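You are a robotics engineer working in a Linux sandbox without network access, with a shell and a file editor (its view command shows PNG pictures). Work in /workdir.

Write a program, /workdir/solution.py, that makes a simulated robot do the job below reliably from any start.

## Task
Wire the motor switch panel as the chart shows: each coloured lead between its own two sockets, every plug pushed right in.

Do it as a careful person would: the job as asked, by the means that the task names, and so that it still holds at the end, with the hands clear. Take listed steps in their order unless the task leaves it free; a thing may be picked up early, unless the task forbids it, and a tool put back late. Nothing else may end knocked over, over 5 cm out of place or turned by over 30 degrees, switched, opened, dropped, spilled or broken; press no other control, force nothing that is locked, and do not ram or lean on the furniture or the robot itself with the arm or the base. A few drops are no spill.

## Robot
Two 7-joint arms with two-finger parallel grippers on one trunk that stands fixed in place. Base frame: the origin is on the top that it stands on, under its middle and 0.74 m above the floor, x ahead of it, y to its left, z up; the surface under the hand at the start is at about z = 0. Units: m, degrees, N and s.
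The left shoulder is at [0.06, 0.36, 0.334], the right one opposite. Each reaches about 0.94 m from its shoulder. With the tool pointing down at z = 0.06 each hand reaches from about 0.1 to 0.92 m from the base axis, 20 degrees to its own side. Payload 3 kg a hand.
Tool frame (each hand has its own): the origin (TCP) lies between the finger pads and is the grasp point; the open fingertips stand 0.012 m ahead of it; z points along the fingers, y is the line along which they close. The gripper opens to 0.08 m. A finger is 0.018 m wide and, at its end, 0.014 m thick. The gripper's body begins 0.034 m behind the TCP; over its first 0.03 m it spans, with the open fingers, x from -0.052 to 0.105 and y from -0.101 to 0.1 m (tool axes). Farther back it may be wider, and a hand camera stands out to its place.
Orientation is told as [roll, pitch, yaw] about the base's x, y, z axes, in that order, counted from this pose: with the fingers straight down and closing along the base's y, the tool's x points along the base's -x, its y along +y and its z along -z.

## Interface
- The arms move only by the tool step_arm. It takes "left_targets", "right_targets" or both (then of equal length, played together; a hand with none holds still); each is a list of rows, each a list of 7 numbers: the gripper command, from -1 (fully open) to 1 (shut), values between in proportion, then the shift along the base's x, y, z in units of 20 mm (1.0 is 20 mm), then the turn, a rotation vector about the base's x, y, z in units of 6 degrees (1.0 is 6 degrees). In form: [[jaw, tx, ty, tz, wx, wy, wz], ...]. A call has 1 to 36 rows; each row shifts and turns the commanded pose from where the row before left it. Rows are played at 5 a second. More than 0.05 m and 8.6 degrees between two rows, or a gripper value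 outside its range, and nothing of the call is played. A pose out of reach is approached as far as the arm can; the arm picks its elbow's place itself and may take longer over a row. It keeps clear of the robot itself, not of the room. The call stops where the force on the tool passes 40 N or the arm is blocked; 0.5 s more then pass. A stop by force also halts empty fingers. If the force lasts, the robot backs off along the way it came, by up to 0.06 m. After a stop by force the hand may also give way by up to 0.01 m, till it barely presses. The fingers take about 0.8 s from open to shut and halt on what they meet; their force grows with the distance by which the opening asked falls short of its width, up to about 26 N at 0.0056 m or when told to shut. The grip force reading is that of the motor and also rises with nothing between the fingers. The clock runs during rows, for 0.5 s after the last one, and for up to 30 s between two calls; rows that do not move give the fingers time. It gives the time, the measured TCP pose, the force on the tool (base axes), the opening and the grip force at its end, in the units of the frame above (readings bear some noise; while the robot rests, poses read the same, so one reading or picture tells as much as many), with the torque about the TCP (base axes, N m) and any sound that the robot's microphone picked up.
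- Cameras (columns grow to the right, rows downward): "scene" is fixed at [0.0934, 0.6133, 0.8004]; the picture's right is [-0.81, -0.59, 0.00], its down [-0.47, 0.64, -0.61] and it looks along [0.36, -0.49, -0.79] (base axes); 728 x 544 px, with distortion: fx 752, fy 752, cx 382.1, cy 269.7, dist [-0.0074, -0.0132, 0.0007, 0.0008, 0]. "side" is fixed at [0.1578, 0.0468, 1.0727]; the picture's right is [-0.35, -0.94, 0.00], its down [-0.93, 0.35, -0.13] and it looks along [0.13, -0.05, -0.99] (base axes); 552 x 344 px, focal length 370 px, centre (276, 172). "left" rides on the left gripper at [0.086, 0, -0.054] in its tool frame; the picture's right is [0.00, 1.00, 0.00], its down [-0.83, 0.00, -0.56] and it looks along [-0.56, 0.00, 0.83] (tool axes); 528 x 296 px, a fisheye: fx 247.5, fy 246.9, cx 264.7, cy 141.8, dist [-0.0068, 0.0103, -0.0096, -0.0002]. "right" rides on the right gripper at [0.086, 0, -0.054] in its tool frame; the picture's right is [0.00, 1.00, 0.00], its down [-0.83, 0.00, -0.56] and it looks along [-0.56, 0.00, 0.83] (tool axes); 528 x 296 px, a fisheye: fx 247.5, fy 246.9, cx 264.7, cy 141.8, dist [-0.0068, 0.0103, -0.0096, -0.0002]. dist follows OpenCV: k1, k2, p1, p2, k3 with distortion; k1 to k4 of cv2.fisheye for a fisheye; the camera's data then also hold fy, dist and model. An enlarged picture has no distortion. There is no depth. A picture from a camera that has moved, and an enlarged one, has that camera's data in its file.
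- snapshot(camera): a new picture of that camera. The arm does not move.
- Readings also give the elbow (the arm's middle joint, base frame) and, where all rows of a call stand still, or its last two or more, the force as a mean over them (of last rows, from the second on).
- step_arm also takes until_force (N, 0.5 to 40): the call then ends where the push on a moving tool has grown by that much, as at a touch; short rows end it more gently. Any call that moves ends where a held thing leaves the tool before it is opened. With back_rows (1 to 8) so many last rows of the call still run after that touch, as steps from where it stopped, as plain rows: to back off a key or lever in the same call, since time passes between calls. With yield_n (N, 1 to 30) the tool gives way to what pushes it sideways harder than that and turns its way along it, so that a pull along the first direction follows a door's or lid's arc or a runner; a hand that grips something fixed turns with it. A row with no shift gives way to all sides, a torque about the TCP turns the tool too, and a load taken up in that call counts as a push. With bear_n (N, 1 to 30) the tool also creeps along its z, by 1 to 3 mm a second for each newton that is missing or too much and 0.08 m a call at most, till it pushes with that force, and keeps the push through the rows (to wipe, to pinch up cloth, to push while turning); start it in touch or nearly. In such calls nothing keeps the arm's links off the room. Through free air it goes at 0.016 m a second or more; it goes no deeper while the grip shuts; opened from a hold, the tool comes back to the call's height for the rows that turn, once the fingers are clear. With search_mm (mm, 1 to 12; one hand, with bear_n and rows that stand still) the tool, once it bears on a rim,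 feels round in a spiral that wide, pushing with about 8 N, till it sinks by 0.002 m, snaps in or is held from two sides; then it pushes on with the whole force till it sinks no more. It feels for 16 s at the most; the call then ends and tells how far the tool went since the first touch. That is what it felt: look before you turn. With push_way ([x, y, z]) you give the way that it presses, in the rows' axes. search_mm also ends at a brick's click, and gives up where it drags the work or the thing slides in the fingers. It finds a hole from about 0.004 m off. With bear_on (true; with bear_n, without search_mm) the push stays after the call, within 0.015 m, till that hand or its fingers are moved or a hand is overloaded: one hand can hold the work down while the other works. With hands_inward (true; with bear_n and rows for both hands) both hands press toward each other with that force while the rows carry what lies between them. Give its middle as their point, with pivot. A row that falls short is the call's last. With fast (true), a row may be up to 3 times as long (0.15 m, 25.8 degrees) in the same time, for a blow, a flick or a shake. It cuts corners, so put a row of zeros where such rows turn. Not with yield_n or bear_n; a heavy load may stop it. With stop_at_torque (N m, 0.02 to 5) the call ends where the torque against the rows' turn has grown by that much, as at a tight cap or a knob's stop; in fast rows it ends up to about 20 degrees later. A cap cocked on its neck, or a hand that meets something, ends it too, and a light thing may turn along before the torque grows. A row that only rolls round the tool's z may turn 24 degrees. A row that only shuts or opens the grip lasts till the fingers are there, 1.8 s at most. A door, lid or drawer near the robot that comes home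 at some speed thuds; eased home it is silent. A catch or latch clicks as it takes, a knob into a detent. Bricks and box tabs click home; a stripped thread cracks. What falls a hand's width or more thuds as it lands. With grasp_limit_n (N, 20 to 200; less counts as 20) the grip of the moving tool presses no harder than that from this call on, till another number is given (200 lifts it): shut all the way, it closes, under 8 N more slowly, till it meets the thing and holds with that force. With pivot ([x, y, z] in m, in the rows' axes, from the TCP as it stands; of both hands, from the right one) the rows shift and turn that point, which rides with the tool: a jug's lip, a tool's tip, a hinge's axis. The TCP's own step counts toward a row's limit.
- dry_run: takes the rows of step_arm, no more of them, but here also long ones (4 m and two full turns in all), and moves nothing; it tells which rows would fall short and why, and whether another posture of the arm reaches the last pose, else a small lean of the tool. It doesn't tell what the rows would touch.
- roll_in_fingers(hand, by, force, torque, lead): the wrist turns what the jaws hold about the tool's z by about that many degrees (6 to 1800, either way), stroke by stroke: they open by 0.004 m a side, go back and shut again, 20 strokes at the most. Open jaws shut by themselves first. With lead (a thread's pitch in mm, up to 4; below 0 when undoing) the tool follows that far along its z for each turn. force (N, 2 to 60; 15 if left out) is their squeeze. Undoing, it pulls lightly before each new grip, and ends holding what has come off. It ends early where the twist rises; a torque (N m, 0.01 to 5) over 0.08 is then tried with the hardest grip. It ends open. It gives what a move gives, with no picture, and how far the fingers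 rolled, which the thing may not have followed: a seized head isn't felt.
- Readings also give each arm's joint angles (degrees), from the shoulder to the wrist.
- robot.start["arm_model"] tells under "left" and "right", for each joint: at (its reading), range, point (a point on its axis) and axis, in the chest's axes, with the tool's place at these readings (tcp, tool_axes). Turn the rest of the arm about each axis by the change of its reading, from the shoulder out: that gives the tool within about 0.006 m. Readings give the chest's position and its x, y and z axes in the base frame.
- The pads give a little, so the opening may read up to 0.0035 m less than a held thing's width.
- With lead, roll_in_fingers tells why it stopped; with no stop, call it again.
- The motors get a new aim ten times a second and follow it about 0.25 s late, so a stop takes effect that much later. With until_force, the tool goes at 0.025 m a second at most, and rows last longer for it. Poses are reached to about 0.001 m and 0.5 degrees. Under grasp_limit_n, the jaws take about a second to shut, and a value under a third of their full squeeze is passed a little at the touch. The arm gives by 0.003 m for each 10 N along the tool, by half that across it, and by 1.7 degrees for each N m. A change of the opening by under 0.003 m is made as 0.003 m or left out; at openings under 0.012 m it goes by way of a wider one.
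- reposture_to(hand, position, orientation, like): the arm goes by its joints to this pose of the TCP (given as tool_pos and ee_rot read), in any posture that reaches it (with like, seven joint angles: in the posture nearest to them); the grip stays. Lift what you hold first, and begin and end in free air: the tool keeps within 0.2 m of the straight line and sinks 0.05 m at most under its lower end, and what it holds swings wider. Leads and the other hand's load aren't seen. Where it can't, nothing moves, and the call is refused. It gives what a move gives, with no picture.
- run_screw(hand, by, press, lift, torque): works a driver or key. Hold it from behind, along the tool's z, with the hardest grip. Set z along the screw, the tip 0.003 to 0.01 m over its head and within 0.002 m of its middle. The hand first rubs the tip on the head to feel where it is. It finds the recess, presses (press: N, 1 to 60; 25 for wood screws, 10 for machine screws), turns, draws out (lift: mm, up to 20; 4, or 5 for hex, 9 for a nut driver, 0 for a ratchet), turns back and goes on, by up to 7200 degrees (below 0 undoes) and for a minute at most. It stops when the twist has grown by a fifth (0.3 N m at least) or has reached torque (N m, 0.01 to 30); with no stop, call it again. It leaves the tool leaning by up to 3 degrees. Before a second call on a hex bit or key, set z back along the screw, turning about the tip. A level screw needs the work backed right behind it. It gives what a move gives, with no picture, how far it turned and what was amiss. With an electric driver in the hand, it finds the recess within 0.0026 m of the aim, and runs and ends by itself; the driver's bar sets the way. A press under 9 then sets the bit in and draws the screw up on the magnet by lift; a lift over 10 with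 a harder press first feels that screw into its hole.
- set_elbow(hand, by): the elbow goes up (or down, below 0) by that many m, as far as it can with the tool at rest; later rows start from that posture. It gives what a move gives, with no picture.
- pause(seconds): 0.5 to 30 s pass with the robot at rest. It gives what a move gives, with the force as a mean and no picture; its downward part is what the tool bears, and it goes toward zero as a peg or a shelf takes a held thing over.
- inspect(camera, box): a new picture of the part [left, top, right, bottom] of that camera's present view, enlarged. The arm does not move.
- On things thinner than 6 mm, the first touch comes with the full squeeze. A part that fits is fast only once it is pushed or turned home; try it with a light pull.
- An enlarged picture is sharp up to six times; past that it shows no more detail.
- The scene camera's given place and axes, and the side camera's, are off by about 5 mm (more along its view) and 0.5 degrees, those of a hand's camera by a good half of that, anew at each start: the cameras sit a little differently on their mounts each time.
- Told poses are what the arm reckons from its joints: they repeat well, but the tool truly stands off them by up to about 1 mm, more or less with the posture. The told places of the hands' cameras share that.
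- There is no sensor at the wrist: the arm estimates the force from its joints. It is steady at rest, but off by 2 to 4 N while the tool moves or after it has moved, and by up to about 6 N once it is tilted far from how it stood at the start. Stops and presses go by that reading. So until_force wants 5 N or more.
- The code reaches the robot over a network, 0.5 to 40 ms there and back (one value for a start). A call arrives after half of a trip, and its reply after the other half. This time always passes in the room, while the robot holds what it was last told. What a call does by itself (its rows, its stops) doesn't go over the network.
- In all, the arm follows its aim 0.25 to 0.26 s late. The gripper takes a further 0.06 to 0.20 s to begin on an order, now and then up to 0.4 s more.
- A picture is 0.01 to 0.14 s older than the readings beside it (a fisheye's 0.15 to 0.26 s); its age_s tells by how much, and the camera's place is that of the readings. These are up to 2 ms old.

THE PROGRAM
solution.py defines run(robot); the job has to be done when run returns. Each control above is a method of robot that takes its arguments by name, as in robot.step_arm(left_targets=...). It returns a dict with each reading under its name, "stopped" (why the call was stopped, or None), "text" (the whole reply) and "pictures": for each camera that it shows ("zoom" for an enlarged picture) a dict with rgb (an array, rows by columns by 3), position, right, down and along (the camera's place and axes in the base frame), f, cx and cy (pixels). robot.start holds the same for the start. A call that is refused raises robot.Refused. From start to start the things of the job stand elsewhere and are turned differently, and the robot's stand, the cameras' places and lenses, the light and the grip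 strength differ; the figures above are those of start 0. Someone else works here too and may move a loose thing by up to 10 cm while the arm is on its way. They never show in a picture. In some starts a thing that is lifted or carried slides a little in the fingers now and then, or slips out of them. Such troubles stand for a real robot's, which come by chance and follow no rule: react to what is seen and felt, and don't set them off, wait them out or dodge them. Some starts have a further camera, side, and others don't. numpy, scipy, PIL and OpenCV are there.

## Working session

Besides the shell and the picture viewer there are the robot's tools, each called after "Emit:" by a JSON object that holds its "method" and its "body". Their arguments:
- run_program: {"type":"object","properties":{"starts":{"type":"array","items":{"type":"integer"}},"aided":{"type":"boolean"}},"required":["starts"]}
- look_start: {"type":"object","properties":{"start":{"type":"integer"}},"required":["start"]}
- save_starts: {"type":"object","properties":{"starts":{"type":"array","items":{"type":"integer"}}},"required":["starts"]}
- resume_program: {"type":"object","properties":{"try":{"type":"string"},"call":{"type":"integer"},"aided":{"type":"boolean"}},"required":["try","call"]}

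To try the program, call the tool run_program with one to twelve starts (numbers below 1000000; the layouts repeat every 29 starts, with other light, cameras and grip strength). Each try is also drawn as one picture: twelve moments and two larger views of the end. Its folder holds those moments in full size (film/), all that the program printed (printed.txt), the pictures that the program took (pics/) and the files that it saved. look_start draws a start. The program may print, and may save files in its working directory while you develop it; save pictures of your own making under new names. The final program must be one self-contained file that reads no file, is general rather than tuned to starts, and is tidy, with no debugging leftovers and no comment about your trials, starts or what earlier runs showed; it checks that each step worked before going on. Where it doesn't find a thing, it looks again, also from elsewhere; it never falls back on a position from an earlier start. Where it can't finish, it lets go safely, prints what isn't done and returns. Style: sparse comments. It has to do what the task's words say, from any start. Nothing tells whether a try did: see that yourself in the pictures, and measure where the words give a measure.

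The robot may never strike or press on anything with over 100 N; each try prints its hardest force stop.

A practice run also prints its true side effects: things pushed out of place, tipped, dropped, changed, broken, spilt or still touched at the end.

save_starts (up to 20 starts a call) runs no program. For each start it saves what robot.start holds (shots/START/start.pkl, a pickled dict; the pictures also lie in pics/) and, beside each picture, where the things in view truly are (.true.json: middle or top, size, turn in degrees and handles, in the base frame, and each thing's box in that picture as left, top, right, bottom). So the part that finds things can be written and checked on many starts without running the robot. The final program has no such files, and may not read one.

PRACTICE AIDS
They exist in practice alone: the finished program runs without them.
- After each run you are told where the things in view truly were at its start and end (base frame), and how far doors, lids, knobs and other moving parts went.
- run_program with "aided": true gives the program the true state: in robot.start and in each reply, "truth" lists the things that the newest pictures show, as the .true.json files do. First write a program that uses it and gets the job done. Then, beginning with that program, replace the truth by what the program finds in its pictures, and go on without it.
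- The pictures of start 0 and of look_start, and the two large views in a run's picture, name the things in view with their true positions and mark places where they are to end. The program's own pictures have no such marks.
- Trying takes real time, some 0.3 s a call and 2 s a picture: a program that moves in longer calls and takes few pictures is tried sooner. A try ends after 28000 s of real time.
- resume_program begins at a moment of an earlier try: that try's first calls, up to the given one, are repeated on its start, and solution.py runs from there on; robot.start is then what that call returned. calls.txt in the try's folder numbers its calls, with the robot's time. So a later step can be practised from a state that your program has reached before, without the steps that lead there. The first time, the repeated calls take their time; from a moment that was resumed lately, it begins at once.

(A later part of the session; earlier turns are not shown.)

```bash
cd /workdir; cat src/g_arms.py src/h_plan.py
```

```text
def stretch(hand, pose):
    """Level distance from the shoulder to the wrist."""
    return np.linalg.norm(pose[:2] + 0.2 * np.sin(pose[4]) * unit(pose[3])[:2] - SHOULDER * [1, SIDES[hand]])


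def strain(hand, poses):
    """Zero in the middle of the arm's reach, 2 at its limits, infinite well past them."""
    radii = np.array([stretch(hand, pose) for pose in poses])
    nearest = min(radius for radius, pose in zip(radii, poses) if pose[2] < 0.25)
    excess = max(0.0, (0.34 - nearest) / 0.08, (radii.max() - 0.72) / 0.06)
    return 2 * excess ** 2 if excess < 1.5 else np.inf


def eased(hand, pose):
    """The pose, leant just enough to keep the wrist off the shoulder."""
    leant = [pose + [0, 0, 0, 0, lean] for lean in np.outer(np.arange(0, 0.41, 0.05), [1, -1]).ravel()]
    return max((p for p in leant if abs(p[4]) < 0.36), key=lambda p: min(stretch(hand, p), 0.285), default=pose)


class Arms:
    """Moves the hands through poses (x, y, z, yaw, pitch) and takes their pictures."""

    def __init__(self, robot):
        self.robot, self.state, self.sounds = robot, robot.start, set()
        self.opening = dict.fromkeys(HANDS, 0.08)
        self.mount = dict.fromkeys(HANDS, np.zeros((2, 3)))
        self.aim, self.aim_axes = dict.fromkeys(HANDS, np.zeros(5)), {}
        for hand in HANDS:
            self.take_up(hand)

    def frame(self, hand):
        roll, pitch, yaw = np.radians(self.state[hand + "_ee_rot"])
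        return np.array(self.state[hand + "_tool_pos"]), attitude(yaw, pitch, roll)

    def width(self, hand):
        return self.state[hand + "_gripper_width"]

    def take_up(self, hand):
        """Makes the measured pose the one that the next rows start from."""
        position, self.aim_axes[hand] = self.frame(hand)
        _, pitch, yaw = np.radians(self.state[hand + "_ee_rot"])
        self.aim[hand] = np.r_[position, self.aim[hand][3] + wrap(yaw - self.aim[hand][3]), pitch]

    def rows(self, paths, step, turn, settle=0, smooth=1):
        """Rows for step_arm. smooth spreads each change of speed over that many rows."""
        tracks = {}
        for hand, path in paths.items():
            poses, jaw = [self.aim[hand]], 1 - self.opening[hand] / 0.04
            for goal in path:
                change = goal - poses[-1]
                count = int(max(np.linalg.norm(change[:3]) / step, np.linalg.norm(change[3:]) / turn)) + 1
                poses += list(np.linspace(poses[-1], goal, count + 1)[1:])
            poses = np.pad(poses, ((smooth - 1, smooth - 1), (0, 0)), "edge")
            poses = np.lib.stride_tricks.sliding_window_view(poses, smooth, 0).mean(-1)
            axes = [self.aim_axes[hand]] + [attitude(*pose[3:]) for pose in poses[1:]]
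            spins = [Rotation.from_matrix(b @ a.T).as_rotvec(degrees=True) for a, b in zip(axes, axes[1:])]
            tracks[hand] = [np.r_[jaw, shift / 0.02, spin / 6].tolist()
                            for shift, spin in zip(np.diff(poses[:, :3], axis=0), spins)], [jaw] + [0.0] * 6
        length = max(len(track) for track, _ in tracks.values()) + settle
        return {hand + "_targets": track + [rest] * (length - len(track)) for hand, (track, rest) in tracks.items()}

    def can_reach(self, paths):
        try:
            return "every row is in reach" in self.robot.dry_run(**self.rows(paths, 0.2, 1.0))["text"]
        except self.robot.Refused:
            return False

    def note(self, state):
        self.state = state
        self.sounds.update(sound for sound in ("snap", "pop") if sound in str(state.get("heard")))

    def play(self, paths, step=0.045, settle=0, smooth=1, **options):
        """Returns why the motion was stopped, or None."""
        rows = self.rows(paths, step, 0.12, settle, smooth)
        for first in range(0, max(map(len, rows.values())), 36):
            self.note(self.robot.step_arm(**{key: track[first:first + 36] for key, track in rows.items()}, **options))
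            if self.state["stopped"] or "out of reach" in self.state["text"]:
                for hand in paths:
                    self.take_up(hand)
                return self.state["stopped"] or "out of reach"
        for hand, path in paths.items():
            if len(path):
                self.aim[hand], self.aim_axes[hand] = path[-1], attitude(*path[-1][3:])
        return None

    def untwist(self, hand):
        """Brings an arm whose elbow has wandered back into an easy posture; only in free air."""
        joints = self.state[hand + "_joint angles"]
        if self.aim[hand][2] > 0.25 and max(abs(joints[2]), abs(joints[4])) > 45:
            try:
                self.note(self.robot.reposture_to(hand=hand, position=self.state[hand + "_tool_pos"],
                                                  orientation=self.state[hand + "_ee_rot"], like=EASY_POSTURE))
            except self.robot.Refused:
                return
            self.take_up(hand)

    def move(self, paths, **options):
        """A motion that is to meet nothing on its way."""
        stopped = self.play(paths, **options)
        if stopped:
            raise Trouble(f"a motion was stopped: {stopped}")
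        for hand in paths:
            if np.linalg.norm(self.frame(hand)[0] - self.aim[hand][:3]) > 0.008:
                self.take_up(hand)
                raise Trouble(f"the {hand} hand fell short")

    def shifted(self, hand, shift):
        return self.aim[hand] + np.r_[shift, 0, 0]

    def grip(self, hand, opening):
        self.opening[hand] = opening
        self.play({hand: []}, settle=1)

    def view(self, hand, box=None):
        if box is None:
            picture = self.robot.snapshot(camera=hand)["pictures"][hand]
        else:
            picture = self.robot.inspect(camera=hand, box=box)["pictures"]["zoom"]
        return View(picture, *self.mount[hand] @ self.frame(hand)[1].T)

    def fingers(self, hand):
        return finger_solids(*self.frame(hand), self.width(hand))


# kind tells what is gripped: a loose "plug", the "cable", or a plug that is "seated" in the socket source.
Hold = namedtuple("Hold", "kind pose side source")
Move = namedtuple("Move", "hand colour hold grasp goal socket")


class Planner:
    """Decides which lead to take next, by what, with which hand, and where to."""

    def __init__(self, panel, wiring):
        self.panel, self.wiring = panel, wiring
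        self.filled = {}
        self.tries = Counter()
        self.misses = []

    def free_sockets(self, colour):
        return [socket for socket in self.wiring[colour] if socket not in self.filled]

    def span(self, colour):
        return SOCKETS[self.wiring[colour]][::-1]

    def is_long(self, colour):
        return np.ptp(self.span(colour)) > 0.2

    def lane_cost(self, colour, v):
        """How much a plug laid down at v would come to lie on other leads that are already wired."""
        cost = 0.0
        for socket, wired in self.filled.items():
            low, high = (SOCKETS[socket],) * 2 if self.is_long(wired) else self.span(wired)
            cost = max(cost, (wired != colour) * (1 - max(low - v, v - high, 0) / 0.045))
        return cost

    def blockers(self, survey, colour):
        """Loose leads where this one is to be laid, or on top of it."""
        low, high = self.span(colour)
        zone = survey.zone((-0.17, 0), (low - 0.035, high + 0.035))
        if not self.is_long(colour):
            lanes = [v + side * LEG_GAP for v in (low, high) for side in (-1, 1)]
            lane = min(lanes, key=lambda v: self.lane_cost(colour, v) + 0.2 * (not low < v < high))
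            zone |= survey.zone((-0.2, 0), (min(low, lane) - 0.03, max(high, lane) + 0.03))
        loose = [c for c in COLOURS if c != colour and len(self.free_sockets(c)) == 2 and self.tries[c, "park"] < 4]
        return [c for c in loose if (survey.lead(c) & zone).sum() > 12 or survey.cover(c, colour) > 1.0]

    def agenda(self, survey):
        """Leads that could be taken now, the best first, and whether each only has to be put out of the way."""
        todo = sorted((c for c in COLOURS if self.free_sockets(c)),
                      key=lambda c: (not self.is_long(c), np.abs(self.span(c)).max()))
        ready = [c for c in todo if len(self.free_sockets(c)) == 1]
        for i, colour in enumerate(todo):
            low, high = self.span(colour)
            waits = any(self.is_long(c) or (self.span(c)[0] < high and self.span(c)[1] > low) for c in todo[:i])
            if colour not in ready and not waits and not self.blockers(survey, colour):
                ready.append(colour)
        blockers = self.blockers(survey, todo[0])
        order = sorted(blockers, key=lambda b: sum(survey.cover(c, b) for c in blockers if c != b))
        return [(c, False) for c in ready] + [(c, True) for c in order]

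    def hand_is_clear(self, pose):
        """Whether the gripper's body stays off the table, the panel and the plugs in it."""
        u, v, z = self.panel.local(pose[:3] + HAND_BODY @ attitude(*pose[3:]).T).T
        height = np.where((u > -0.003) & (u < PANEL_DEPTH) & (np.abs(v) < 0.3), 0.085, 0.016)
        height[(u > 0.025) & (u < PANEL_DEPTH) & (v < -0.19) & (v > -0.3)] = 0.132
        for socket in self.filled:
            height[(u > -0.031) & (u < -0.003) & (np.abs(v - SOCKETS[socket]) < 0.01)] = 0.057
        return bool((z > height).all())

    def crowding(self, survey, colour, hold):
        """Area (mm2) of other things where the fingers are to come down."""
        spots = lattice(GRIP_AT + np.linspace(-0.011, 0.011, 12), np.arange(-0.025, 0.026, 0.002)).reshape(-1, 2)
        points = hold.pose[:3] + spots @ [unit(hold.pose[3]), unit(hold.pose[3] + np.pi / 2)]
        beside = np.abs(spots[:, 1]) > (0.012 if hold.kind == "plug" else 0.008)
        ink = [survey.at(survey.ink[c] * survey.lead(c), points) * (c != colour or beside) for c in COLOURS]
        return 4 * np.max(ink, 0).sum()

    def clear_grasp(self, plug, pitch):
        """A grasp with room for the hand, or None. Near the panel the hand stays squarer to it than the plug."""
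        for slack, back in product(np.arange(0, 0.55, 0.1), (0.0, 0.003)):
            pose = grasp_pose(plug, pitch) - np.r_[back * unit(plug[3]), 0, 0]
            pose[3] -= np.clip(wrap(plug[3] - self.panel.yaw), -slack, slack)
            if self.hand_is_clear(pose):
                return pose
        return None

    def carry_legs(self, move, grasp):
        """Stretches from the grasp to the goal. A loose lead is lifted clear, touches down with its
        far plug and is drawn backwards, so that this plug comes to lie flat beside the held one."""
        def at(u, v, z):
            return eased(move.hand, self.panel.pose(u, v, z, grasp[4]))

        (u0, v0, _), (u1, v1, _) = self.panel.local(np.array([grasp[:3], move.goal[:3]]))
        last = [move.goal + [0, 0, 0.02 * (move.socket is None), 0, 0]]
        if self.is_long(move.colour) or (move.hold.kind == "plug" and len(self.free_sockets(move.colour)) == 1):
            return [[np.r_[grasp[:2], 0.05, grasp[3:]], at(min(u0, -0.065), v0, 0.085),
                     at(min(u1, -0.065), v1, 0.085)] + last]
        land, lane = u1 + 0.05, v1 + 0.02 * move.hold.side
        transfer = [at(0, v0, CARRY_Z)] * int(u0 > 0) + [at(0, lane, CARRY_Z)] * int(land > 0.02)
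        return [[np.r_[grasp[:2], 0.06, grasp[3:]], eased(move.hand, np.r_[grasp[:2], 0.2, grasp[3:]]),
                 at(max(u0, -0.07), v0, CARRY_Z)],
                transfer + [at(land, lane, CARRY_Z)],
                [at(land, lane, 0.255), at(land - 0.053, lane, 0.19), at(land - 0.105, v1, 0.06)] + last]

    def holds(self, survey, colour):
        """Places to take a lead by, each with its cost."""
        free = self.free_sockets(colour)
        found = [(0, "plug", pose, None) for pose in survey.plugs(colour, len(free))]
        if len(free) == 2 or self.is_long(colour):
            found += [(9, "cable", pose, None) for pose in survey.cable_spots(colour)]
        else:
            found += [(8, "seated", self.panel.pose(-FRONT, SOCKETS[socket], SOCKET_Z), socket)
                      for socket in self.wiring[colour] if socket in self.filled]
        lead, holds = self.panel.place(survey.grid[survey.lead(colour)]), []
        for cost, kind, pose, source in found:
            side = 1 if ((lead - pose[:3]) @ unit(pose[3] + np.pi / 2)).sum() > 0 else -1
            hold = Hold(kind, np.r_[pose[:3], wrap(pose[3]), 0], side, source)
            cost += 4 * sum(np.linalg.norm(pose[:3] - miss) < 0.015 for miss in self.misses)
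            cost += 2 * self.tries[colour, kind] if kind != "plug" else 0
            holds.append((cost + (kind != "seated") * self.crowding(survey, colour, hold) / 25, hold))
        return sorted(holds, key=lambda item: item[0])[:5]

    def parking_goals(self, survey, colour, hold):
        """Free places beside the panel, as (cost, u, v, None); the long lead is only drawn back."""
        u0, v0, _ = self.panel.local(hold.pose[:3])
        if self.is_long(colour):
            return [(0, min(u0 - 0.04, -0.13) if u0 > -0.17 else -0.11, v0, None)]
        free = np.maximum(survey.bare, ndimage.binary_dilation(survey.lead(colour), iterations=3))
        goals = []
        for hand, sign in SIDES.items():
            later = min(strain(hand, [self.panel.pose(-0.045, v, SOCKET_Z)]) for v in self.span(colour))
            later += min(strain(hand, [self.panel.pose(-0.045, max(self.span(colour), key=abs), SOCKET_Z)]), 5)
            spots = []
            for u, v in product((-0.1, -0.04, 0.02, 0.08), sign * np.arange(0.38, 0.66, 0.03)):
                vs = (v - hold.side * 0.045, v + hold.side * (LEG_GAP + 0.05))
                if 0.36 < np.abs(vs).min() and np.abs(vs).max() < survey.VS[-1]:
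                    litter = 1 - free[survey.zone((u - 0.18, u + 0.04), vs)].mean()
                    cost = 300 * litter + abs(v - v0) + 2 * abs(u + 0.04) + min(later, 6)
                    spots.append((cost, strain(hand, [self.panel.pose(u - 0.03, v, 0.06)]), u, v))
            spots.sort(key=lambda spot: spot[0] + spot[1])
            goals += [(cost, u, v, None) for cost, _, u, v in spots[:3] if cost < 15]
        return goals

    def socket_goals(self, colour, hold):
        """Sockets for this plug, as (cost, u, v, socket)."""
        v0 = self.panel.local(hold.pose[:3])[1]
        sockets = [s for s in self.wiring[colour] if s not in self.filled or s == hold.source]
        goals = []
        for socket in sockets:
            crossed = hold.side * (SOCKETS[sockets].mean() - SOCKETS[socket]) < 0
            if len(sockets) == 1:
                cost = 0
            elif self.is_long(colour):
                cost = 20 * crossed + 25 * abs(SOCKETS[socket] - v0) * (abs(SOCKETS[socket] - v0) < 0.2)
            else:
                cost = 1.5 * crossed + 7 * self.lane_cost(colour, SOCKETS[socket] + hold.side * LEG_GAP)
            goals.append((cost, -TIP - STANDOFF, SOCKETS[socket], socket))
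        return goals

    def moves(self, survey, colour, park):
        """Ways to get on with this lead that leave room for the hand, as (cost, move), the cheapest first."""
        options = []
        for base, hold in self.holds(survey, colour):
            goals = [] if park or hold.kind == "cable" else self.socket_goals(colour, hold)
            if hold.kind == "cable" or (hold.kind == "plug" and len(self.free_sockets(colour)) == 2):
                detour = 0 if park else 6 + 4 * self.tries[colour, "park"]
                goals += [(cost + detour, *rest) for cost, *rest in self.parking_goals(survey, colour, hold)]
            for pitch, extra in ((0.0, 0.0), (-0.13, 0.4), (-0.25, 0.8), (-0.32, 2.5), (0.2, 1.5)):
                grasp = self.clear_grasp(hold.pose, pitch)
                if grasp is None:
                    continue
                extra += 6 * abs(grasp[3] - hold.pose[3])
                extra += 2 * (not self.hand_is_clear(grasp + np.r_[0.006 * self.panel.inward, 0, 0]))
                for cost, u, v, socket in goals:
                    if socket is None:
                        goal = end = grasp_pose(self.panel.pose(u, v, BARREL + 0.001), pitch)
                    else:
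                        goal = grasp_pose(self.panel.pose(u, v, SOCKET_Z - LOOK_LOW), pitch)
                        end = grasp_pose(self.panel.pose(0.005 - FRONT, v, SOCKET_Z), pitch)
                    if not self.hand_is_clear(end):
                        continue
                    for hand, turns in product(HANDS, {0, -int(np.sign(grasp[3])) * int(abs(grasp[3]) > 1.5)}):
                        move = Move(hand, colour, hold, grasp + [0, 0, 0, 2 * np.pi * turns, 0], goal, socket)
                        effort = strain(hand, [move.grasp, goal, end, goal + [0.05, 0, CARRY_Z, 0, 0]])
                        effort += max(0.0, -SIDES[hand] * grasp[1], -SIDES[hand] * goal[1]) + abs(turns)
                        options.append((base + cost + extra + effort, move))
        return sorted((option for option in options if option[0] < np.inf), key=lambda option: option[0])


def grasp_pose(plug, pitch):
    rise = GRIP_Z - BARREL + 0.007 * abs(pitch)
    return np.r_[plug[:3] + (GRIP_AT + rise * np.tan(pitch)) * unit(plug[3]) + rise * UP, plug[3], pitch]


def look_pose(hand, grasp):
    return eased(hand, np.r_[grasp[:2] - 0.01 * unit(grasp[3])[:2], 0.105, grasp[3], 0.0])


def aside(hand):
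    return np.array([0.32, SIDES[hand] * 0.64, CARRY_Z, 0.0, 0.0])
```

```bash
cd /workdir; cat src/i_job.py; cat dev/shim.py dev/build.sh dev/story.py
```

```text
class Job:
    def __init__(self, robot):
        self.arms = Arms(robot)
        self.panel, self.planner = None, None
        self.table = {}

    def calibrate(self):
        arms, best = self.arms, dict.fromkeys(HANDS, (0.0,))
        for x, pitch in ((0.37, 0.25), (0.40, 0.55), (0.34, 0.0)):
            arms.move({hand: [np.array([x, side * 0.24, 0.27, 0, pitch])] for hand, side in SIDES.items()}, settle=2)
            for hand in HANDS:
                view = arms.view(hand)
                *error, quality = mount_error(view, *arms.frame(hand))
                best[hand] = max(best[hand], (quality, error), key=lambda item: item[0])
                self.table[hand] = table_colour(view)
            if min(item[0] for item in best.values()) > 0.5:
                arms.mount = {hand: np.array(best[hand][1]) for hand in HANDS}
                return
        raise Trouble("the hand cameras could not be calibrated")

    def locate_panel(self):
        views = []
        for x, y in ((0.35, 0.0), (0.35, 0.14), (0.35, -0.14), (0.42, 0.0)):
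            self.arms.move({hand: [eased(hand, np.array([x, y + side * 0.19, 0.17, 0, -0.14]))]
                            for hand, side in SIDES.items()}, settle=2)
            views += [self.arms.view(hand) for hand in HANDS]
            self.panel = find_panel(views)
            if self.panel:
                return
        raise Trouble("the panel's sockets were not found")

    def locate_chart(self):
        self.arms.opening = dict.fromkeys(HANDS, OPENING)
        for hand, u, v, z in (("right", -0.02, -0.06, 0.27), ("left", -0.02, 0.08, 0.27), ("right", 0.0, -0.2, 0.3),
                              ("left", 0.0, 0.2, 0.3), ("right", -0.08, 0.0, 0.32)):
            self.arms.play({hand: [self.panel.pose(u, v, z, -0.55)], other(hand): [aside(other(hand))]}, settle=2)
            wiring = read_chart(self.arms.view(hand), self.panel)
            if wiring:
                self.planner = Planner(self.panel, wiring)
                return
        raise Trouble("the chart could not be read")

    def look(self, hands):
        hidden = fixed_solids(self.panel, self.planner.filled) + [s for hand in hands for s in self.arms.fingers(hand)]
        return Survey(self.panel, [self.arms.view(hand) for hand in hands], hidden)

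    def rise_to(self, poses):
        """Takes both hands straight up out of the leads, then to these poses."""
        arms, paths = self.arms, {}
        for hand, pose in poses.items():
            low = arms.aim[hand][2] < 0.14
            paths[hand] = [eased(hand, arms.shifted(hand, (0.15 - arms.aim[hand][2]) * UP))] * int(low) + [pose]
        if arms.play(paths, settle=2):
            for hand in HANDS:
                arms.play({hand: [arms.shifted(hand, max(0.3 - arms.aim[hand][2], 0) * UP)]})
                arms.untwist(hand)
            arms.move({hand: [pose] for hand, pose in poses.items()}, settle=2)

    def survey(self, attempt=0):
        """Looks down on the whole table with both hands; later attempts stand elsewhere."""
        du, spread, z = ((0, 0.25, 0.30), (0.07, 0.36, 0.30), (-0.02, 0.17, 0.34))[attempt % 3]
        u = max(-0.07, 0.35 - self.panel.origin[0]) + du
        self.rise_to({hand: self.panel.pose(u, side * spread, z, 0.42) for hand, side in SIDES.items()})
        survey = self.look(HANDS)
        for hand in HANDS:
            self.arms.untwist(hand)
        return survey

    def approach(self, move):
        above = look_pose(move.hand, move.grasp)
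        return {move.hand: [above + [0, 0, 0.08, 0, 0], above], other(move.hand): [aside(other(move.hand))]}

    def choose(self, survey, attempt):
        """The cheapest move that the arms can reach. Other leads get their turn once attempts keep failing."""
        for colour, park in self.planner.agenda(survey)[:1 + attempt // 2]:
            for cost, move in self.planner.moves(survey, colour, park)[:50]:
                paths = self.approach(move)
                paths[move.hand] += [move.grasp] + sum(self.planner.carry_legs(move, move.grasp), []) + [move.goal]
                if self.arms.can_reach(paths):
                    NOTE('plan', colour=colour, park=move.socket is None, hand=move.hand, plug=move.hold.pose, grasp=move.grasp, goal=move.goal, socket=move.socket, kind=move.hold.kind, side=move.hold.side, cost=cost)
                    return move
        raise Trouble("no lead is in sight and in reach")

    def look_closer(self, move):
        """The pose of what is to be gripped, seen from right above it."""
        known = move.hold.pose.copy()
        if move.hold.kind != "seated":
            near = self.look([move.hand])
            poses = near.plugs(move.colour, 3) if move.hold.kind == "plug" else near.cable_spots(move.colour)
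            poses = [p for p in poses if np.linalg.norm(p[:2] - known[:2]) < 0.02 and abs(wrap(p[3] - known[3])) < 0.6]
            if not poses:
                raise Trouble(f"the {move.colour} lead is no longer where it was")
            known = min(poses, key=lambda p: np.linalg.norm(p[:2] - known[:2]))
        known[3] = move.grasp[3] + wrap(known[3] - move.grasp[3])
        return known

    def pick(self, move):
        """Takes the lead; returns the plug's middle and direction in tool axes."""
        arms, hand = self.arms, move.hand
        arms.move(self.approach(move), settle=2)
        plug = self.look_closer(move)
        grasp = self.planner.clear_grasp(plug, move.grasp[4])
        if grasp is None:
            raise Trouble(f"there is no room for the hand at the {move.colour} lead")
        NOTE('near', plug=plug, grasp=grasp)
        arms.opening[hand] = OPENING + 0.02 * abs(grasp[3] - plug[3])
        arms.move({hand: [grasp + [0, 0, 0.045, 0, 0], grasp + [0, 0, 0.017, 0, 0]]}, step=0.025)
        error = arms.aim[hand][:3] - arms.frame(hand)[0]
        arms.play({hand: [grasp + np.r_[error, 0, 0]]}, step=0.005, until_force=10)
        if arms.frame(hand)[0][2] > grasp[2] + 0.003:
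            raise Trouble(f"the fingers met something beside the {move.colour} lead")
        arms.grip(hand, 0.0)
        self.check_grip(move)
        position, axes = arms.frame(hand)
        return [1, 0, 1] * (np.array([plug[:3] - position, unit(arms.aim[hand][3])]) @ axes)

    def check_grip(self, move):
        low, high = (0.0015, 0.008) if move.hold.kind == "cable" else (0.009, 0.013)
        if not low < self.arms.width(move.hand) < high:
            raise Trouble(f"the {move.colour} lead is not between the pads")

    def unplug(self, move):
        self.arms.sounds.clear()
        self.arms.move({move.hand: [self.arms.shifted(move.hand, -0.035 * self.panel.inward)]}, step=0.006)
        if "pop" in self.arms.sounds or self.arms.width(move.hand) > 0.009:
            del self.planner.filled[move.hold.source]
        self.arms.sounds.clear()
        self.check_grip(move)

    def line_up(self, move, held):
        """Measures plug and ring in one picture and brings the pin before the hole; returns the new held."""
        arms, panel, hand = self.arms, self.panel, move.hand
        view = arms.view(hand, HELD_BOX)
        position, axes = arms.frame(hand)
        direction = axes @ held[1]
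        plug, quality = fit_held_plug(view, np.r_[position + axes @ held[0], np.arctan2(direction[1], direction[0]),
                                                  np.arcsin(direction[2])])
        ring, clarity = fit_ring(view, goldness(view, self.table[hand]), panel, SOCKETS[move.socket])
        NOTE('fit', hand=hand, colour=move.colour, socket=move.socket, plug=plug, quality=quality, ring=ring, clarity=clarity, held=held, frame=(position, axes))
        held = np.array([plug[:3] - position, plug_axis(plug)]) @ axes
        tip = held[0] + TIP * held[1]

        def pose(depth, pitch):
            return np.r_[ring + depth * panel.inward - attitude(panel.yaw, pitch) @ tip, panel.yaw, pitch]

        level = arms.aim[hand][4] + plug[4]
        pitches = [p for p in level + np.arange(-0.12, 0.13, 0.02) if self.planner.hand_is_clear(pose(TIP - FRONT, p))]
        if quality < 0.2 or clarity < 0.08 or not pitches:
            raise Trouble(f"the {move.colour} plug cannot be lined up with its socket")
        arms.move({hand: [pose(-0.004, min(pitches, key=lambda p: abs(p - level)))]}, step=0.01, settle=1)
        position, axes = arms.frame(hand)
        error = ring - position - axes @ tip
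        error -= (error @ panel.inward) * panel.inward
        if np.linalg.norm(error) > 0.0004:
            arms.move({hand: [arms.shifted(hand, error)]})
        return held

    def push_home(self, hand, held):
        """Pushes the pin in, feeling for the hole if need be; returns whether the plug snapped home."""
        arms, inward = self.arms, self.panel.inward

        def depth():
            position, axes = arms.frame(hand)
            return self.panel.local(position + axes @ (held[0] + TIP * held[1]))[0]

        def aim_at(wanted, **options):
            lead = (arms.aim[hand][:3] - arms.frame(hand)[0]) @ inward
            arms.play({hand: [arms.shifted(hand, (wanted - depth() - lead) * inward)]}, step=0.004, **options)

        arms.sounds.discard("snap")
        aim_at(0.011, settle=1, until_force=13)
        NOTE('enter', depth=depth())
        if depth() < 0.005:
            arms.play({hand: []}, settle=5, bear_n=14, search_mm=5, push_way=inward.tolist())
            arms.take_up(hand)
            NOTE('search', depth=depth())
        for excess in (0.010, 0.014, 0.019):
            if depth() > 0.005 and "snap" not in arms.sounds:
                aim_at(TIP - FRONT + excess, settle=1, until_force=36)
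                NOTE('push', depth=depth(), snapped="snap" in arms.sounds)
        home = "snap" in arms.sounds
        aim_at(depth() - 0.001 if home else -0.008)
        return home

    def insert(self, move, held):
        for _ in range(2):
            self.check_grip(move)
            held = self.line_up(move, held)
            if self.push_home(move.hand, held):
                self.planner.filled[move.socket] = move.colour
                return
            self.arms.move({move.hand: [move.goal]}, step=0.01, settle=2)
        raise Trouble(f"the {move.colour} plug did not go home")

    def let_go(self, hand):
        self.arms.grip(hand, OPENING)
        self.arms.play({hand: [self.arms.shifted(hand, 0.035 * UP)]}, step=0.018)

    def carry_out(self, move):
        arms, planner, hand = self.arms, self.planner, move.hand
        planner.misses.append(move.hold.pose[:3])
        held = self.pick(move)
        planner.tries.update([(move.colour, move.hold.kind)] + [(move.colour, "park")] * (move.socket is None))
        if move.hold.kind == "seated":
            self.unplug(move)
        *legs, last = planner.carry_legs(move, arms.aim[hand])
        for leg in legs:
            arms.move({hand: leg}, step=0.04, smooth=5)
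            self.check_grip(move)
        arms.move({hand: last}, step=0.025, settle=0 if move.socket is None else 2)
        if move.socket is None:
            self.check_grip(move)
            arms.play({hand: [move.goal]}, step=0.005, until_force=6)
        else:
            self.insert(move, held)
        self.let_go(hand)
        planner.misses.pop()

    def recover(self):
        """Sets down whatever is held, in front of the panel, and opens the hands."""
        arms = self.arms
        for hand in HANDS:
            arms.take_up(hand)
            u, v, z = self.panel.local(arms.aim[hand][:3])
            if arms.opening[hand] == 0 and arms.width(hand) > 0.0015 and z > 0.03:
                arms.untwist(hand)
                for spot in product((min(u, -0.11), -0.075), (v, v - 0.06, v + 0.06, 0.0)):
                    path = [eased(hand, self.panel.pose(*at, arms.aim[hand][4]))
                            for at in ((spot[0], v, z), (*spot, max(z, 0.085)), (*spot, 0.04))]
                    if arms.can_reach({hand: path}):
                        arms.play({hand: path}, step=0.025)
                        arms.play({hand: [arms.shifted(hand, -0.022 * UP)]}, step=0.005, until_force=6)
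                        break
            if arms.opening[hand] == 0:
                self.let_go(hand)

    def work(self):
        self.calibrate()
        self.locate_panel()
        self.locate_chart()
        failures = 0
        for _ in range(60):
            if len(self.planner.filled) == len(SOCKETS) or failures > 5:
                break
            try:
                self.carry_out(self.choose(self.survey(failures), failures))
                failures = 0
            except Trouble as trouble:
                print("Trying again:", trouble)
                NOTE('trouble', text=str(trouble))
                failures += 1
                self.recover()
        self.rise_to({hand: self.panel.pose(0.03, side * 0.17, 0.2, 0.42) for hand, side in SIDES.items()})
        self.look(HANDS)
        self.survey()


def run(robot):
    job = Job(robot)
    try:
        job.work()
    except Trouble as trouble:
        print("Giving up:", trouble)
    print(len(job.planner.filled), "plugs in")


# ---- dev shim
import pickle as _pk, time as _tm, traceback as _tb
_LOG=[]
def NOTE(_t,**k): _LOG.append(("note",_t,k))
class _Proxy:
    def __init__(s,r): s._r=r; s.start=r.start; s.Refused=r.Refused; s.n=0; s.t=0
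    def __getattr__(s,name):
        f=getattr(s._r,name)
        def g(**k):
            r=f(**k); s.n+=1; d=dict(r); d['n']=s.n
            if 'pictures' in d:
                d['pictures']={c:{**{a:b for a,b in p.items() if a!='rgb'},'jpg':cv2.imencode('.jpg',p['rgb'],[cv2.IMWRITE_JPEG_QUALITY,97])[1]} for c,p in d['pictures'].items()}
            _LOG.append((name,k,d)); return r
        return g
_run=run
_init=Job.__init__
def _keep(s,r): _init(s,r); globals()['_JOB']=s
Job.__init__=_keep
def run(robot):
    try: _run(_Proxy(robot))
    except Exception: print(_tb.format_exc()[-1500:])
    j=_JOB; _LOG.append(('job',0,dict(mount=j.arms.mount,panel=j.panel and (*j.panel.origin[:2],j.panel.yaw),table=j.table,filled=j.planner and j.planner.filled,wiring=j.planner and j.planner.wiring)))
    _pk.dump(_LOG,open('log.pkl','wb'))
#!/bin/bash
cd /workdir; cat src/*.py dev/shim.py $@ > solution.py; python3 -c "import ast;ast.parse(open('solution.py').read())" && wc -l solution.py
exec(open('/workdir/dev/ld.py').read())
for r in sys.argv[1:]: print('==',r); Log(r).story()
```

```bash
cd /workdir; cat dev/ld.py; cat dev/maps.py dev/zooms.py dev/t_fit.py dev/t_plan.py; cat src/b_calib.py src/c_panel.py src/d_chart.py
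```

```text
import sys,glob,pickle,time; sys.path.insert(0,'/workdir/dev')
from mont import mont
DEBUG=[]
exec(''.join(open(f).read() for f in sorted(glob.glob('/workdir/src/*.py'))))
np.set_printoptions(precision=2,suppress=True,linewidth=170)
def rot(rpy): return attitude(*np.radians(rpy)[::-1])
S9=(0,4,5,7,8,16,19,24,25,26,27,28)
def save(f,rgb): cv2.imwrite(f,np.ascontiguousarray(np.clip(rgb,0,255).astype(np.uint8)[...,::-1]) if rgb.ndim==3 else np.clip(rgb,0,255).astype(np.uint8))
def bgr(rgb): return np.ascontiguousarray(np.clip(rgb,0,255).astype(np.uint8)[...,::-1])
def load9(s):
    L=pickle.load(open(f'/workdir/runs/009_start{s}/log.pkl','rb')); off={}
    def tool(k,h): st=L[k][1]['state']; return np.array(st[h+'_tool_pos']),rot(st[h+'_ee_rot'])
    for k,h in enumerate(HANDS): off[h]=mount_error(View(L[k][1]['pictures'][h]),*tool(k,h))
    def view(k):
        h=list(L[k][1]['pictures'])[0]; return View(L[k][1]['pictures'][h],tool(k,h)[1]@off[h][0],tool(k,h)[1]@off[h][1])
    return L,view,tool,off
class Log:
    def __init__(s,run):
        s.L=pickle.load(open(f'/workdir/runs/{run}/log.pkl','rb')); s.job=s.L[-1][2]; s.panel=Panel(*s.job['panel']); s.pics=[]; st=None
        for i,(name,k,d) in enumerate(s.L):
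            if name in('step_arm','pause','reposture_to'): st=d
            if name in('snapshot','inspect'): s.pics.append((i,name,k['camera'],d,st))
    def frame(s,st,h): return np.array(st[h+'_tool_pos']),rot(st[h+'_ee_rot'])
    def view(s,p):
        i,name,h,d,st=p; pic=dict(list(d['pictures'].values())[0]); pic['rgb']=cv2.imdecode(pic['jpg'],1)
        return View(pic,*s.job['mount'][h]@s.frame(st,h)[1].T)
    def uvz(s,p): return (s.panel.local(np.array(p[:3]))*1000).round(1)
    def truth(s,d,col): return [f"{s.uvz(t['centre']).round(0)}y{t['yaw']+90:.0f}t{t['tilt']}" for t in d.get('truth',[]) if t['name']==col+' plug']
    def story(s,verbose=False):
        col=None; last=None
        for i,(name,k,d) in enumerate(s.L):
            if name!='note' and name!='job': last=d
            if name=='step_arm': st=d
            if name=='step_arm' and (d['stopped'] and 'until_force' not in k or d.get('heard') not in (None,'snap')): print('     #',d['n'],'STOP/heard',str(d['stopped'])[:90],d.get('heard'))
            if name=='note':
                if k=='plan': col=d['colour']; hand=d['hand']; print(f"#{last['n']} t={st['time_s']:.0f}",col,'park' if d['park'] else f"-> {d['socket']}",hand,'plug',s.uvz(d['plug']),round(np.degrees(d['plug'][3])),'pitch',d['grasp'][4],'goal',s.uvz(d['goal']).round(0),d.get('kind'),'side',d.get('side'),'cost',round(d.get('cost',0),1))
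                elif k=='fit':
                    p,ax=d['frame']; e=(d['plug'][:3]-p-ax@d['held'][0])*1000
                    T=[t for t in last.get('truth',[]) if t['name']==col+' plug']; tr=''
                    if T: t=min(T,key=lambda t:np.linalg.norm(t['centre']-d['plug'][:3])); tr=f"err {(d['plug'][:3]-t['centre'])*1000} tilt {t['tilt']} yaw {t['yaw']+90:.0f}"
                    print(f"     #{last['n']} fit d={e.round(1)} rise {np.degrees(d['plug'][4]):.1f} q {d['quality']:.2f} ring {(s.uvz(d['ring'])-[0,SOCKETS[d['socket']]*1000,50])[1:].round(1)} {d['clarity']:.2f}",tr)
                elif k=='near':
                    if verbose: print('     near',s.uvz(d['plug']),round(np.degrees(d['plug'][3])),'grasp',s.uvz(d['grasp']),round(np.degrees(d['grasp'][3])))
                elif k in('enter','push','search'): print('      ',k,round(d['depth']*1000,1),d.get('snapped',''),'F',st[hand+'_force'],'w',st[hand+'_gripper_width'])
                else: print('     #',last and last['n'],k,d)
# usage: maps.py run [first last]: rectified surveys
exec(open('/workdir/dev/ld.py').read())
def surveys(G):
    out=[]
    for a,b in zip(G.pics,G.pics[1:]):
        if a[1]==b[1]=='snapshot' and a[2]=='left' and b[2]=='right' and b[0]==a[0]+1 and abs(a[4]['left_ee_rot'][1]-24)<2: out.append((a,b))
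    return out
def rect(G,a,b,res=0.0015,u=(0.12,-0.3),v=0.6):
    g=G.panel.place(lattice(np.arange(u[0],u[1],-res),np.arange(v,-v,-res),[0.006])[:,:,0]); A,B=G.view(a),G.view(b)
    return bgr(1.25*np.where((G.panel.local(g)[...,1]>0.09)[...,None],A.sample(A.rgb,g),B.sample(B.rgb,g)))
if __name__=='__main__':
    ims=[];lab=[]
    for arg in sys.argv[1:]:
        run,_,sel=arg.partition(':'); G=Log(run); S=surveys(G); idx=eval(f'list(range(len(S)))[{sel or ":"}]'); idx=idx if isinstance(idx,list) else [idx]
        for i in idx: ims.append(rect(G,*S[i])); lab.append(f"{run[4:]} {i} #{S[i][0][3]['n']}")
    mont(ims,2,'/workdir/tmp/a.png',1,lab)
# usage: zooms.py run:n ... (n = call number of the inspect, or all)
exec(open('/workdir/dev/ld.py').read())
def fits(run):
    G=Log(run); out=[]
    for i,(name,k,d) in enumerate(G.L):
        if name=='note' and k=='fit':
            p=[p for p in G.pics if p[0]<i and p[1]=='inspect'][-1]; out.append((G,p,d))
    return out
def draw(G,p,plug,ring=None):
    V=G.view(p); im=bgr(V.rgb*1.3); pts,_=plug_outline(V,plug[None])
    for q in V.project(pts[0]): cv2.circle(im,tuple(q.round().astype(int)),2,(255,0,255),-1)
    for q in V.project(plug[:3]+np.array([[TIP],[0.018]])*plug_axis(plug)): cv2.circle(im,tuple(q.round().astype(int)),2,(0,255,255),-1)
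    if ring is not None:
        t=np.linspace(0,6.28,16)[:,None]
        for q in V.project(ring+RING*(np.cos(t)*G.panel.left+np.sin(t)*UP)): cv2.circle(im,tuple(q.round().astype(int)),1,(0,255,0),-1)
    return im
if __name__=='__main__':
    ims=[];lab=[]
    for arg in sys.argv[1:]:
        run,_,sel=arg.partition(':')
        for G,p,d in fits(run):
            if not sel or str(p[3]['n']) in sel.split(','): ims.append(draw(G,p,d['plug'],d['ring'])); lab.append(f"{run[4:]} #{p[3]['n']}")
    mont(ims,3,'/workdir/tmp/a.png',1,lab)
exec(open('/workdir/dev/zooms.py').read().split("if __name__")[0])
rng=np.random.default_rng(0); ims=[];lab=[]
for run in sys.argv[1:]:
  for G,p,d in fits(run):
    V=G.view(p); pos,ax=d['frame']; di=ax@d['held'][1]; ex=np.r_[pos+ax@d['held'][0],np.arctan2(di[1],di[0]),np.arcsin(di[2])]
    T=[t for t in p[3].get('truth',[]) if t['name']==d['colour']+' plug']; t0=time.time()
    pl,q=fit_held_plug(V,ex); dt=time.time()-t0; tr=''
    if T:
        t=min(T,key=lambda t:np.linalg.norm(t['centre']-ex[:3])); tp=np.r_[t['centre'],ex[3],np.radians(t['tilt']-90)]
        tr=f"tip err {((pl[:3]+TIP*plug_axis(pl)-tp[:3]-TIP*plug_axis(tp))*1000).round(1)} rise_t {t['tilt']-90}"
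    tip=pl[:3]+TIP*plug_axis(pl); pert=[]
    for dd in ([0.006,0,0,0,0],[-0.006,0,0,0,0],[0,0,0.003,0,0],[0,0,0,0,0.25],[0,0,0,0,-0.25]):
        p2,_=fit_held_plug(V,ex+dd); pert.append((p2[:3]+TIP*plug_axis(p2)-tip)[2]*1000)
    print(run[4:],p[3]['n'],d['colour'][:3],f"p{np.degrees(np.arcsin(-ax[0,2])):.0f}",'d',((pl-ex)[:3]*1000).round(1),f"rise {np.degrees(pl[4]):.1f} q {q:.2f}",tr,'pert',np.round(pert,1))
# usage: t_plan.py run:index ... : planner options on a logged survey
exec(open('/workdir/dev/maps.py').read().split("if __name__")[0])
def state(G,a):
    filled={}; cur=None
    for name,k,d in G.L[:a[0]]:
        if name=='note' and k=='plan':
            cur=d
            if d.get('kind')=='seated': filled={s:c for s,c in filled.items() if c!=d['colour']}
        if name=='note' and k=='push' and d['snapped']: filled[cur['socket']]=cur['colour']
    return filled
def survey_of(G,ps):
    f=state(G,ps[0]); hidden=fixed_solids(G.panel,f)
    for p in ps: hidden+=finger_solids(*G.frame(p[4],p[2]),p[4][p[2]+'_gripper_width'])
    pl=Planner(G.panel,G.job['wiring']); pl.filled=f
    return Survey(G.panel,[G.view(p) for p in ps],hidden),pl
if __name__=='__main__':
  for arg in sys.argv[1:]:
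    run,_,sel=arg.partition(':'); G=Log(run); sv,pl=survey_of(G,surveys(G)[int(sel)]); t=time.time()
    ag=pl.agenda(sv); M=pl.moves(sv,*ag[0]); print(arg,pl.filled,ag,len(M),f'{time.time()-t:.1f}s')
    print('   holds',[(round(c,1),h.kind,G.uvz(h.pose)[:2].round().tolist(),round(np.degrees(h.pose[3]))) for c,h in pl.holds(sv,ag[0][0])])
    for c,m in M[:3]: print('  ',round(c,1),m.hand,m.hold.kind,G.uvz(m.hold.pose),'side',m.hold.side,'yaw',round(np.degrees(m.grasp[3])),'pitch',m.grasp[4],'->',m.socket,G.uvz(m.goal)); pl.carry_legs(m,m.grasp)
def mount_error(view, position, axes):
    """Shift and turn of the camera on its mount (tool axes), from the edges of the fully open fingers."""
    # Edges in mm (outward from the pad, along the tool), with the brighter side on their left.
    edges = [((9.1, -4), (9.1, 8), 8), ((0.4, -13), (6.3, -7), 8), ((14.1, 8), (14.1, -4), 3),
             ((17, -19.5), (9, -7), -3), ((25.5, -20.1), (16, -6.2), -3),
             ((7.5, 9.9), (0, 9.9), 3), ((10, 9.9), (13.3, 9.9), 2)]
    marks = []
    for a, b, count in edges:
        along = np.subtract(b, a)
        normal = np.sign(count) * np.array([along[1], -along[0]]) / np.linalg.norm(along)
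        marks += [[p + 0.6 * normal, p - 0.6 * normal] for p in np.linspace(a, b, abs(count))]
    marks = np.array(marks) / 1000
    points = np.concatenate([np.stack([np.full(marks.shape[:2], 0.009), side * (0.04 + marks[..., 0]),
                                       marks[..., 1]], -1) for side in (-1, 1)])
    grey = cv2.GaussianBlur(view.rgb.mean(2), (0, 0), 0.8)
    grey /= np.median(grey)

    eye, along = (view.origin - position) @ axes, view.axes[2] @ axes

    def contrast(errors):
        rays = points - eye - errors[:, None, None, :3]
        rays -= errors[:, 3, None, None, None] * np.cross(along, rays)
        level = view.sample(grey, view.origin + rays @ axes.T)
        return np.tanh(2 * (level[..., 0] - level[..., 1])).mean(1)

    error, _ = search(contrast, [0, 0, 0, 0], [0.012, 0.012, 0.012, 0], [25, 25, 25, 1], rounds=1)
    error, quality = search(contrast, error, [0.0015, 0.0015, 0.0015, 0.018], [7, 7, 7, 9])
    return error[:3], error[3] * along, quality


class Panel:
    """Frame of the panel: u runs into its face, v along it to the left, z stays z."""

    def __init__(self, x, y, yaw):
        self.origin, self.yaw = np.array([x, y, 0.0]), yaw
        self.inward, self.left = unit(yaw), unit(yaw + np.pi / 2)
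        self.axes = np.array([self.inward, self.left, UP])

    def place(self, uvz):
        return self.origin + np.asarray(uvz) @ self.axes

    def local(self, points):
        return (points - self.origin) @ self.axes.T

    def pose(self, u, v, z, pitch=0.0):
        """A tool pose that faces the panel."""
        return np.r_[self.place([u, v, z]), self.yaw, pitch]


def table_colour(view):
    """Median colour of the table top in front of the robot."""
    spots = lattice(np.arange(0.18, 0.40, 0.005), np.arange(-0.45, 0.45, 0.005), [0.0]).reshape(-1, 3)
    colours = view.sample(view.rgb, spots)
    return np.median(colours[colours.sum(1) > 60], 0)


def goldness(view, table):
    rgb = cv2.GaussianBlur(view.rgb, (0, 0), 0.6) / table * np.float32([1.0, 0.87, 0.73])
    return np.clip((np.minimum(rgb[..., 0], 1.2 * rgb[..., 1]) - rgb[..., 2]) / (rgb.mean(2) + 0.3), 0, 0.6)


def ring_score(view, gold, centres, yaw=0.0):
    """How much each point looks like the middle of a socket's gold ring."""
    turns = np.linspace(0, 2 * np.pi, 10, endpoint=False)[:, None]
    circle = np.cos(turns) * unit(yaw + np.pi / 2) + np.sin(turns) * UP
    ring, around = (view.sample(gold, centres[..., None, :] + r * circle) for r in (0.0052, 0.0105))
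    return ring.mean(-1) - ring.std(-1) - around.mean(-1) - 0.4 * view.sample(gold, centres)


def find_ring(view, gold, panel, v):
    """Middle of the ring near v in a distant picture, and its score."""
    spot, score = search(lambda uvz: ring_score(view, gold, panel.place(uvz), panel.yaw),
                         [0, v, SOCKET_Z], [0.006, 0.006, 0], [17, 17, 1])
    return panel.place(spot), score


def fit_ring(view, gold, panel, v):
    """Middle of the ring near v, from its outer edge in an enlarged picture, and its score."""
    turns = np.linspace(0, 2 * np.pi, 32, endpoint=False)[:, None]
    circle = np.cos(turns) * panel.left + np.sin(turns) * UP

    def edge(uvz):
        inner, outer = (view.sample(gold, panel.place(uvz)[:, None] + (RING + r) * circle) for r in (-0.0004, 0.0004))
        return (inner - outer).mean(1)

    spot, score = search(edge, [0, v, SOCKET_Z], [0, 0.006, 0.006], [1, 31, 31])
    return panel.place(spot), score


def find_panel(views):
    """Fits the row of twelve rings; returns None unless nearly all of them are seen."""
    step = 0.002
    xs, ys = np.arange(0.32, 0.62, step), np.arange(-0.6, 0.6, step)
    golds = [goldness(view, table_colour(view)) for view in views]
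    spots = lattice(xs, ys, [SOCKET_Z])[:, :, 0]
    rings = np.max([ring_score(view, gold, spots) for view, gold in zip(views, golds)], 0)
    rings = ndimage.gaussian_filter(np.clip(ndimage.maximum_filter(rings, 3), 0, 0.15), 1)

    def row_score(poses):
        x, y, yaw = poses.T[..., None]
        cells = [(x - SOCKETS * np.sin(yaw) - xs[0]) / step, (y + SOCKETS * np.cos(yaw) - ys[0]) / step]
        return ndimage.map_coordinates(rings, cells, order=0).sum(1)

    rough = Panel(*search(row_score, [0.46, 0, 0], [0.12, 0.3, 0.3], [61, 151, 61], rounds=1)[0])
    seen = []
    for v in SOCKETS:
        centre, score = max((find_ring(view, gold, rough, v) for view, gold in zip(views, golds)),
                            key=lambda found: found[1])
        if score > 0.06:
            seen.append((v, *centre[:2]))
    if len(seen) < 11:
        return None
    seen = np.array(seen)
    (dx, dy), (x, y) = np.polyfit(seen[:, 0], seen[:, 1:], 1)
    return Panel(x, y, np.arctan2(-dx, dy))


def read_chart(view, panel):
    """Follows lines across the chart's wires and returns {colour: its two sockets}, or None."""
    heights, widths = np.arange(0.36, 0.06, -0.001), np.arange(0.42, -0.42, -0.001)
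    picture = view.sample(view.rgb, panel.place(lattice([0.25], widths, heights)[0].swapaxes(0, 1)))
    paper = cv2.blur(cv2.morphologyEx(picture, cv2.MORPH_CLOSE, np.ones((25, 25), np.uint8)), (15, 15))
    card = paper.min(2) > 0.72 * np.percentile(paper.min(2), 97)
    red, green, blue = np.moveaxis(picture / (paper + 1), -1, 0)
    inks = {"red": red - np.maximum(green, blue) > 0.17,
            "blue": blue - np.maximum(red, green) > 0.12,
            "yellow": np.minimum(red, green) - blue > 0.25,
            "green": green - np.maximum(red, blue) > 0.07}
    inks["red"] &= ~inks["yellow"]
    coloured = ndimage.binary_dilation(np.any(list(inks.values()), 0), iterations=2)
    inks["black"] = (np.maximum(np.maximum(red, green), blue) < 0.5) & ~coloured
    columns, votes = np.arange(len(widths)), []
    for slope in np.arange(-0.1, 0.11, 0.02):
        for row in range(0, len(heights), 2):
            rows = np.clip(row + slope * (columns - columns.mean()), 0, len(heights) - 1).astype(int)
            wires = []
            for colour, ink in inks.items():
                ends = np.flatnonzero(np.diff(np.r_[0, (ink & card)[rows, columns], 0]))
                runs = [(a + b) / 2 for a, b in ends.reshape(-1, 2) if 2 <= b - a <= 16]
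                if len(runs) != 2:
                    break
                wires += [(at, colour) for at in runs]
            else:
                votes += match_terminals(sorted(wires))
    best = max(votes, key=votes.count, default=None)
    if best is None or votes.count(best) < max(4, 0.7 * len(votes)):
        return None
    return {colour: [i for i, c in enumerate(best) if c == colour] for colour in COLOURS}


def match_terminals(wires):
    """Spreads ten inked wires over the twelve terminals; the two left over take the white one."""
    at, found = np.array([w[0] for w in wires]), []
    for blank in combinations(range(12), 2):
        spacing = np.delete(SOCKETS, blank)
        error = np.polyval(np.polyfit(spacing, at, 2), spacing) - at
        if np.abs(error).max() < 0.012 * np.ptp(at):
            colours = iter(w[1] for w in wires)
            found.append(tuple("white" if i in blank else next(colours) for i in range(12)))
    return found if len(found) == 1 else []
```

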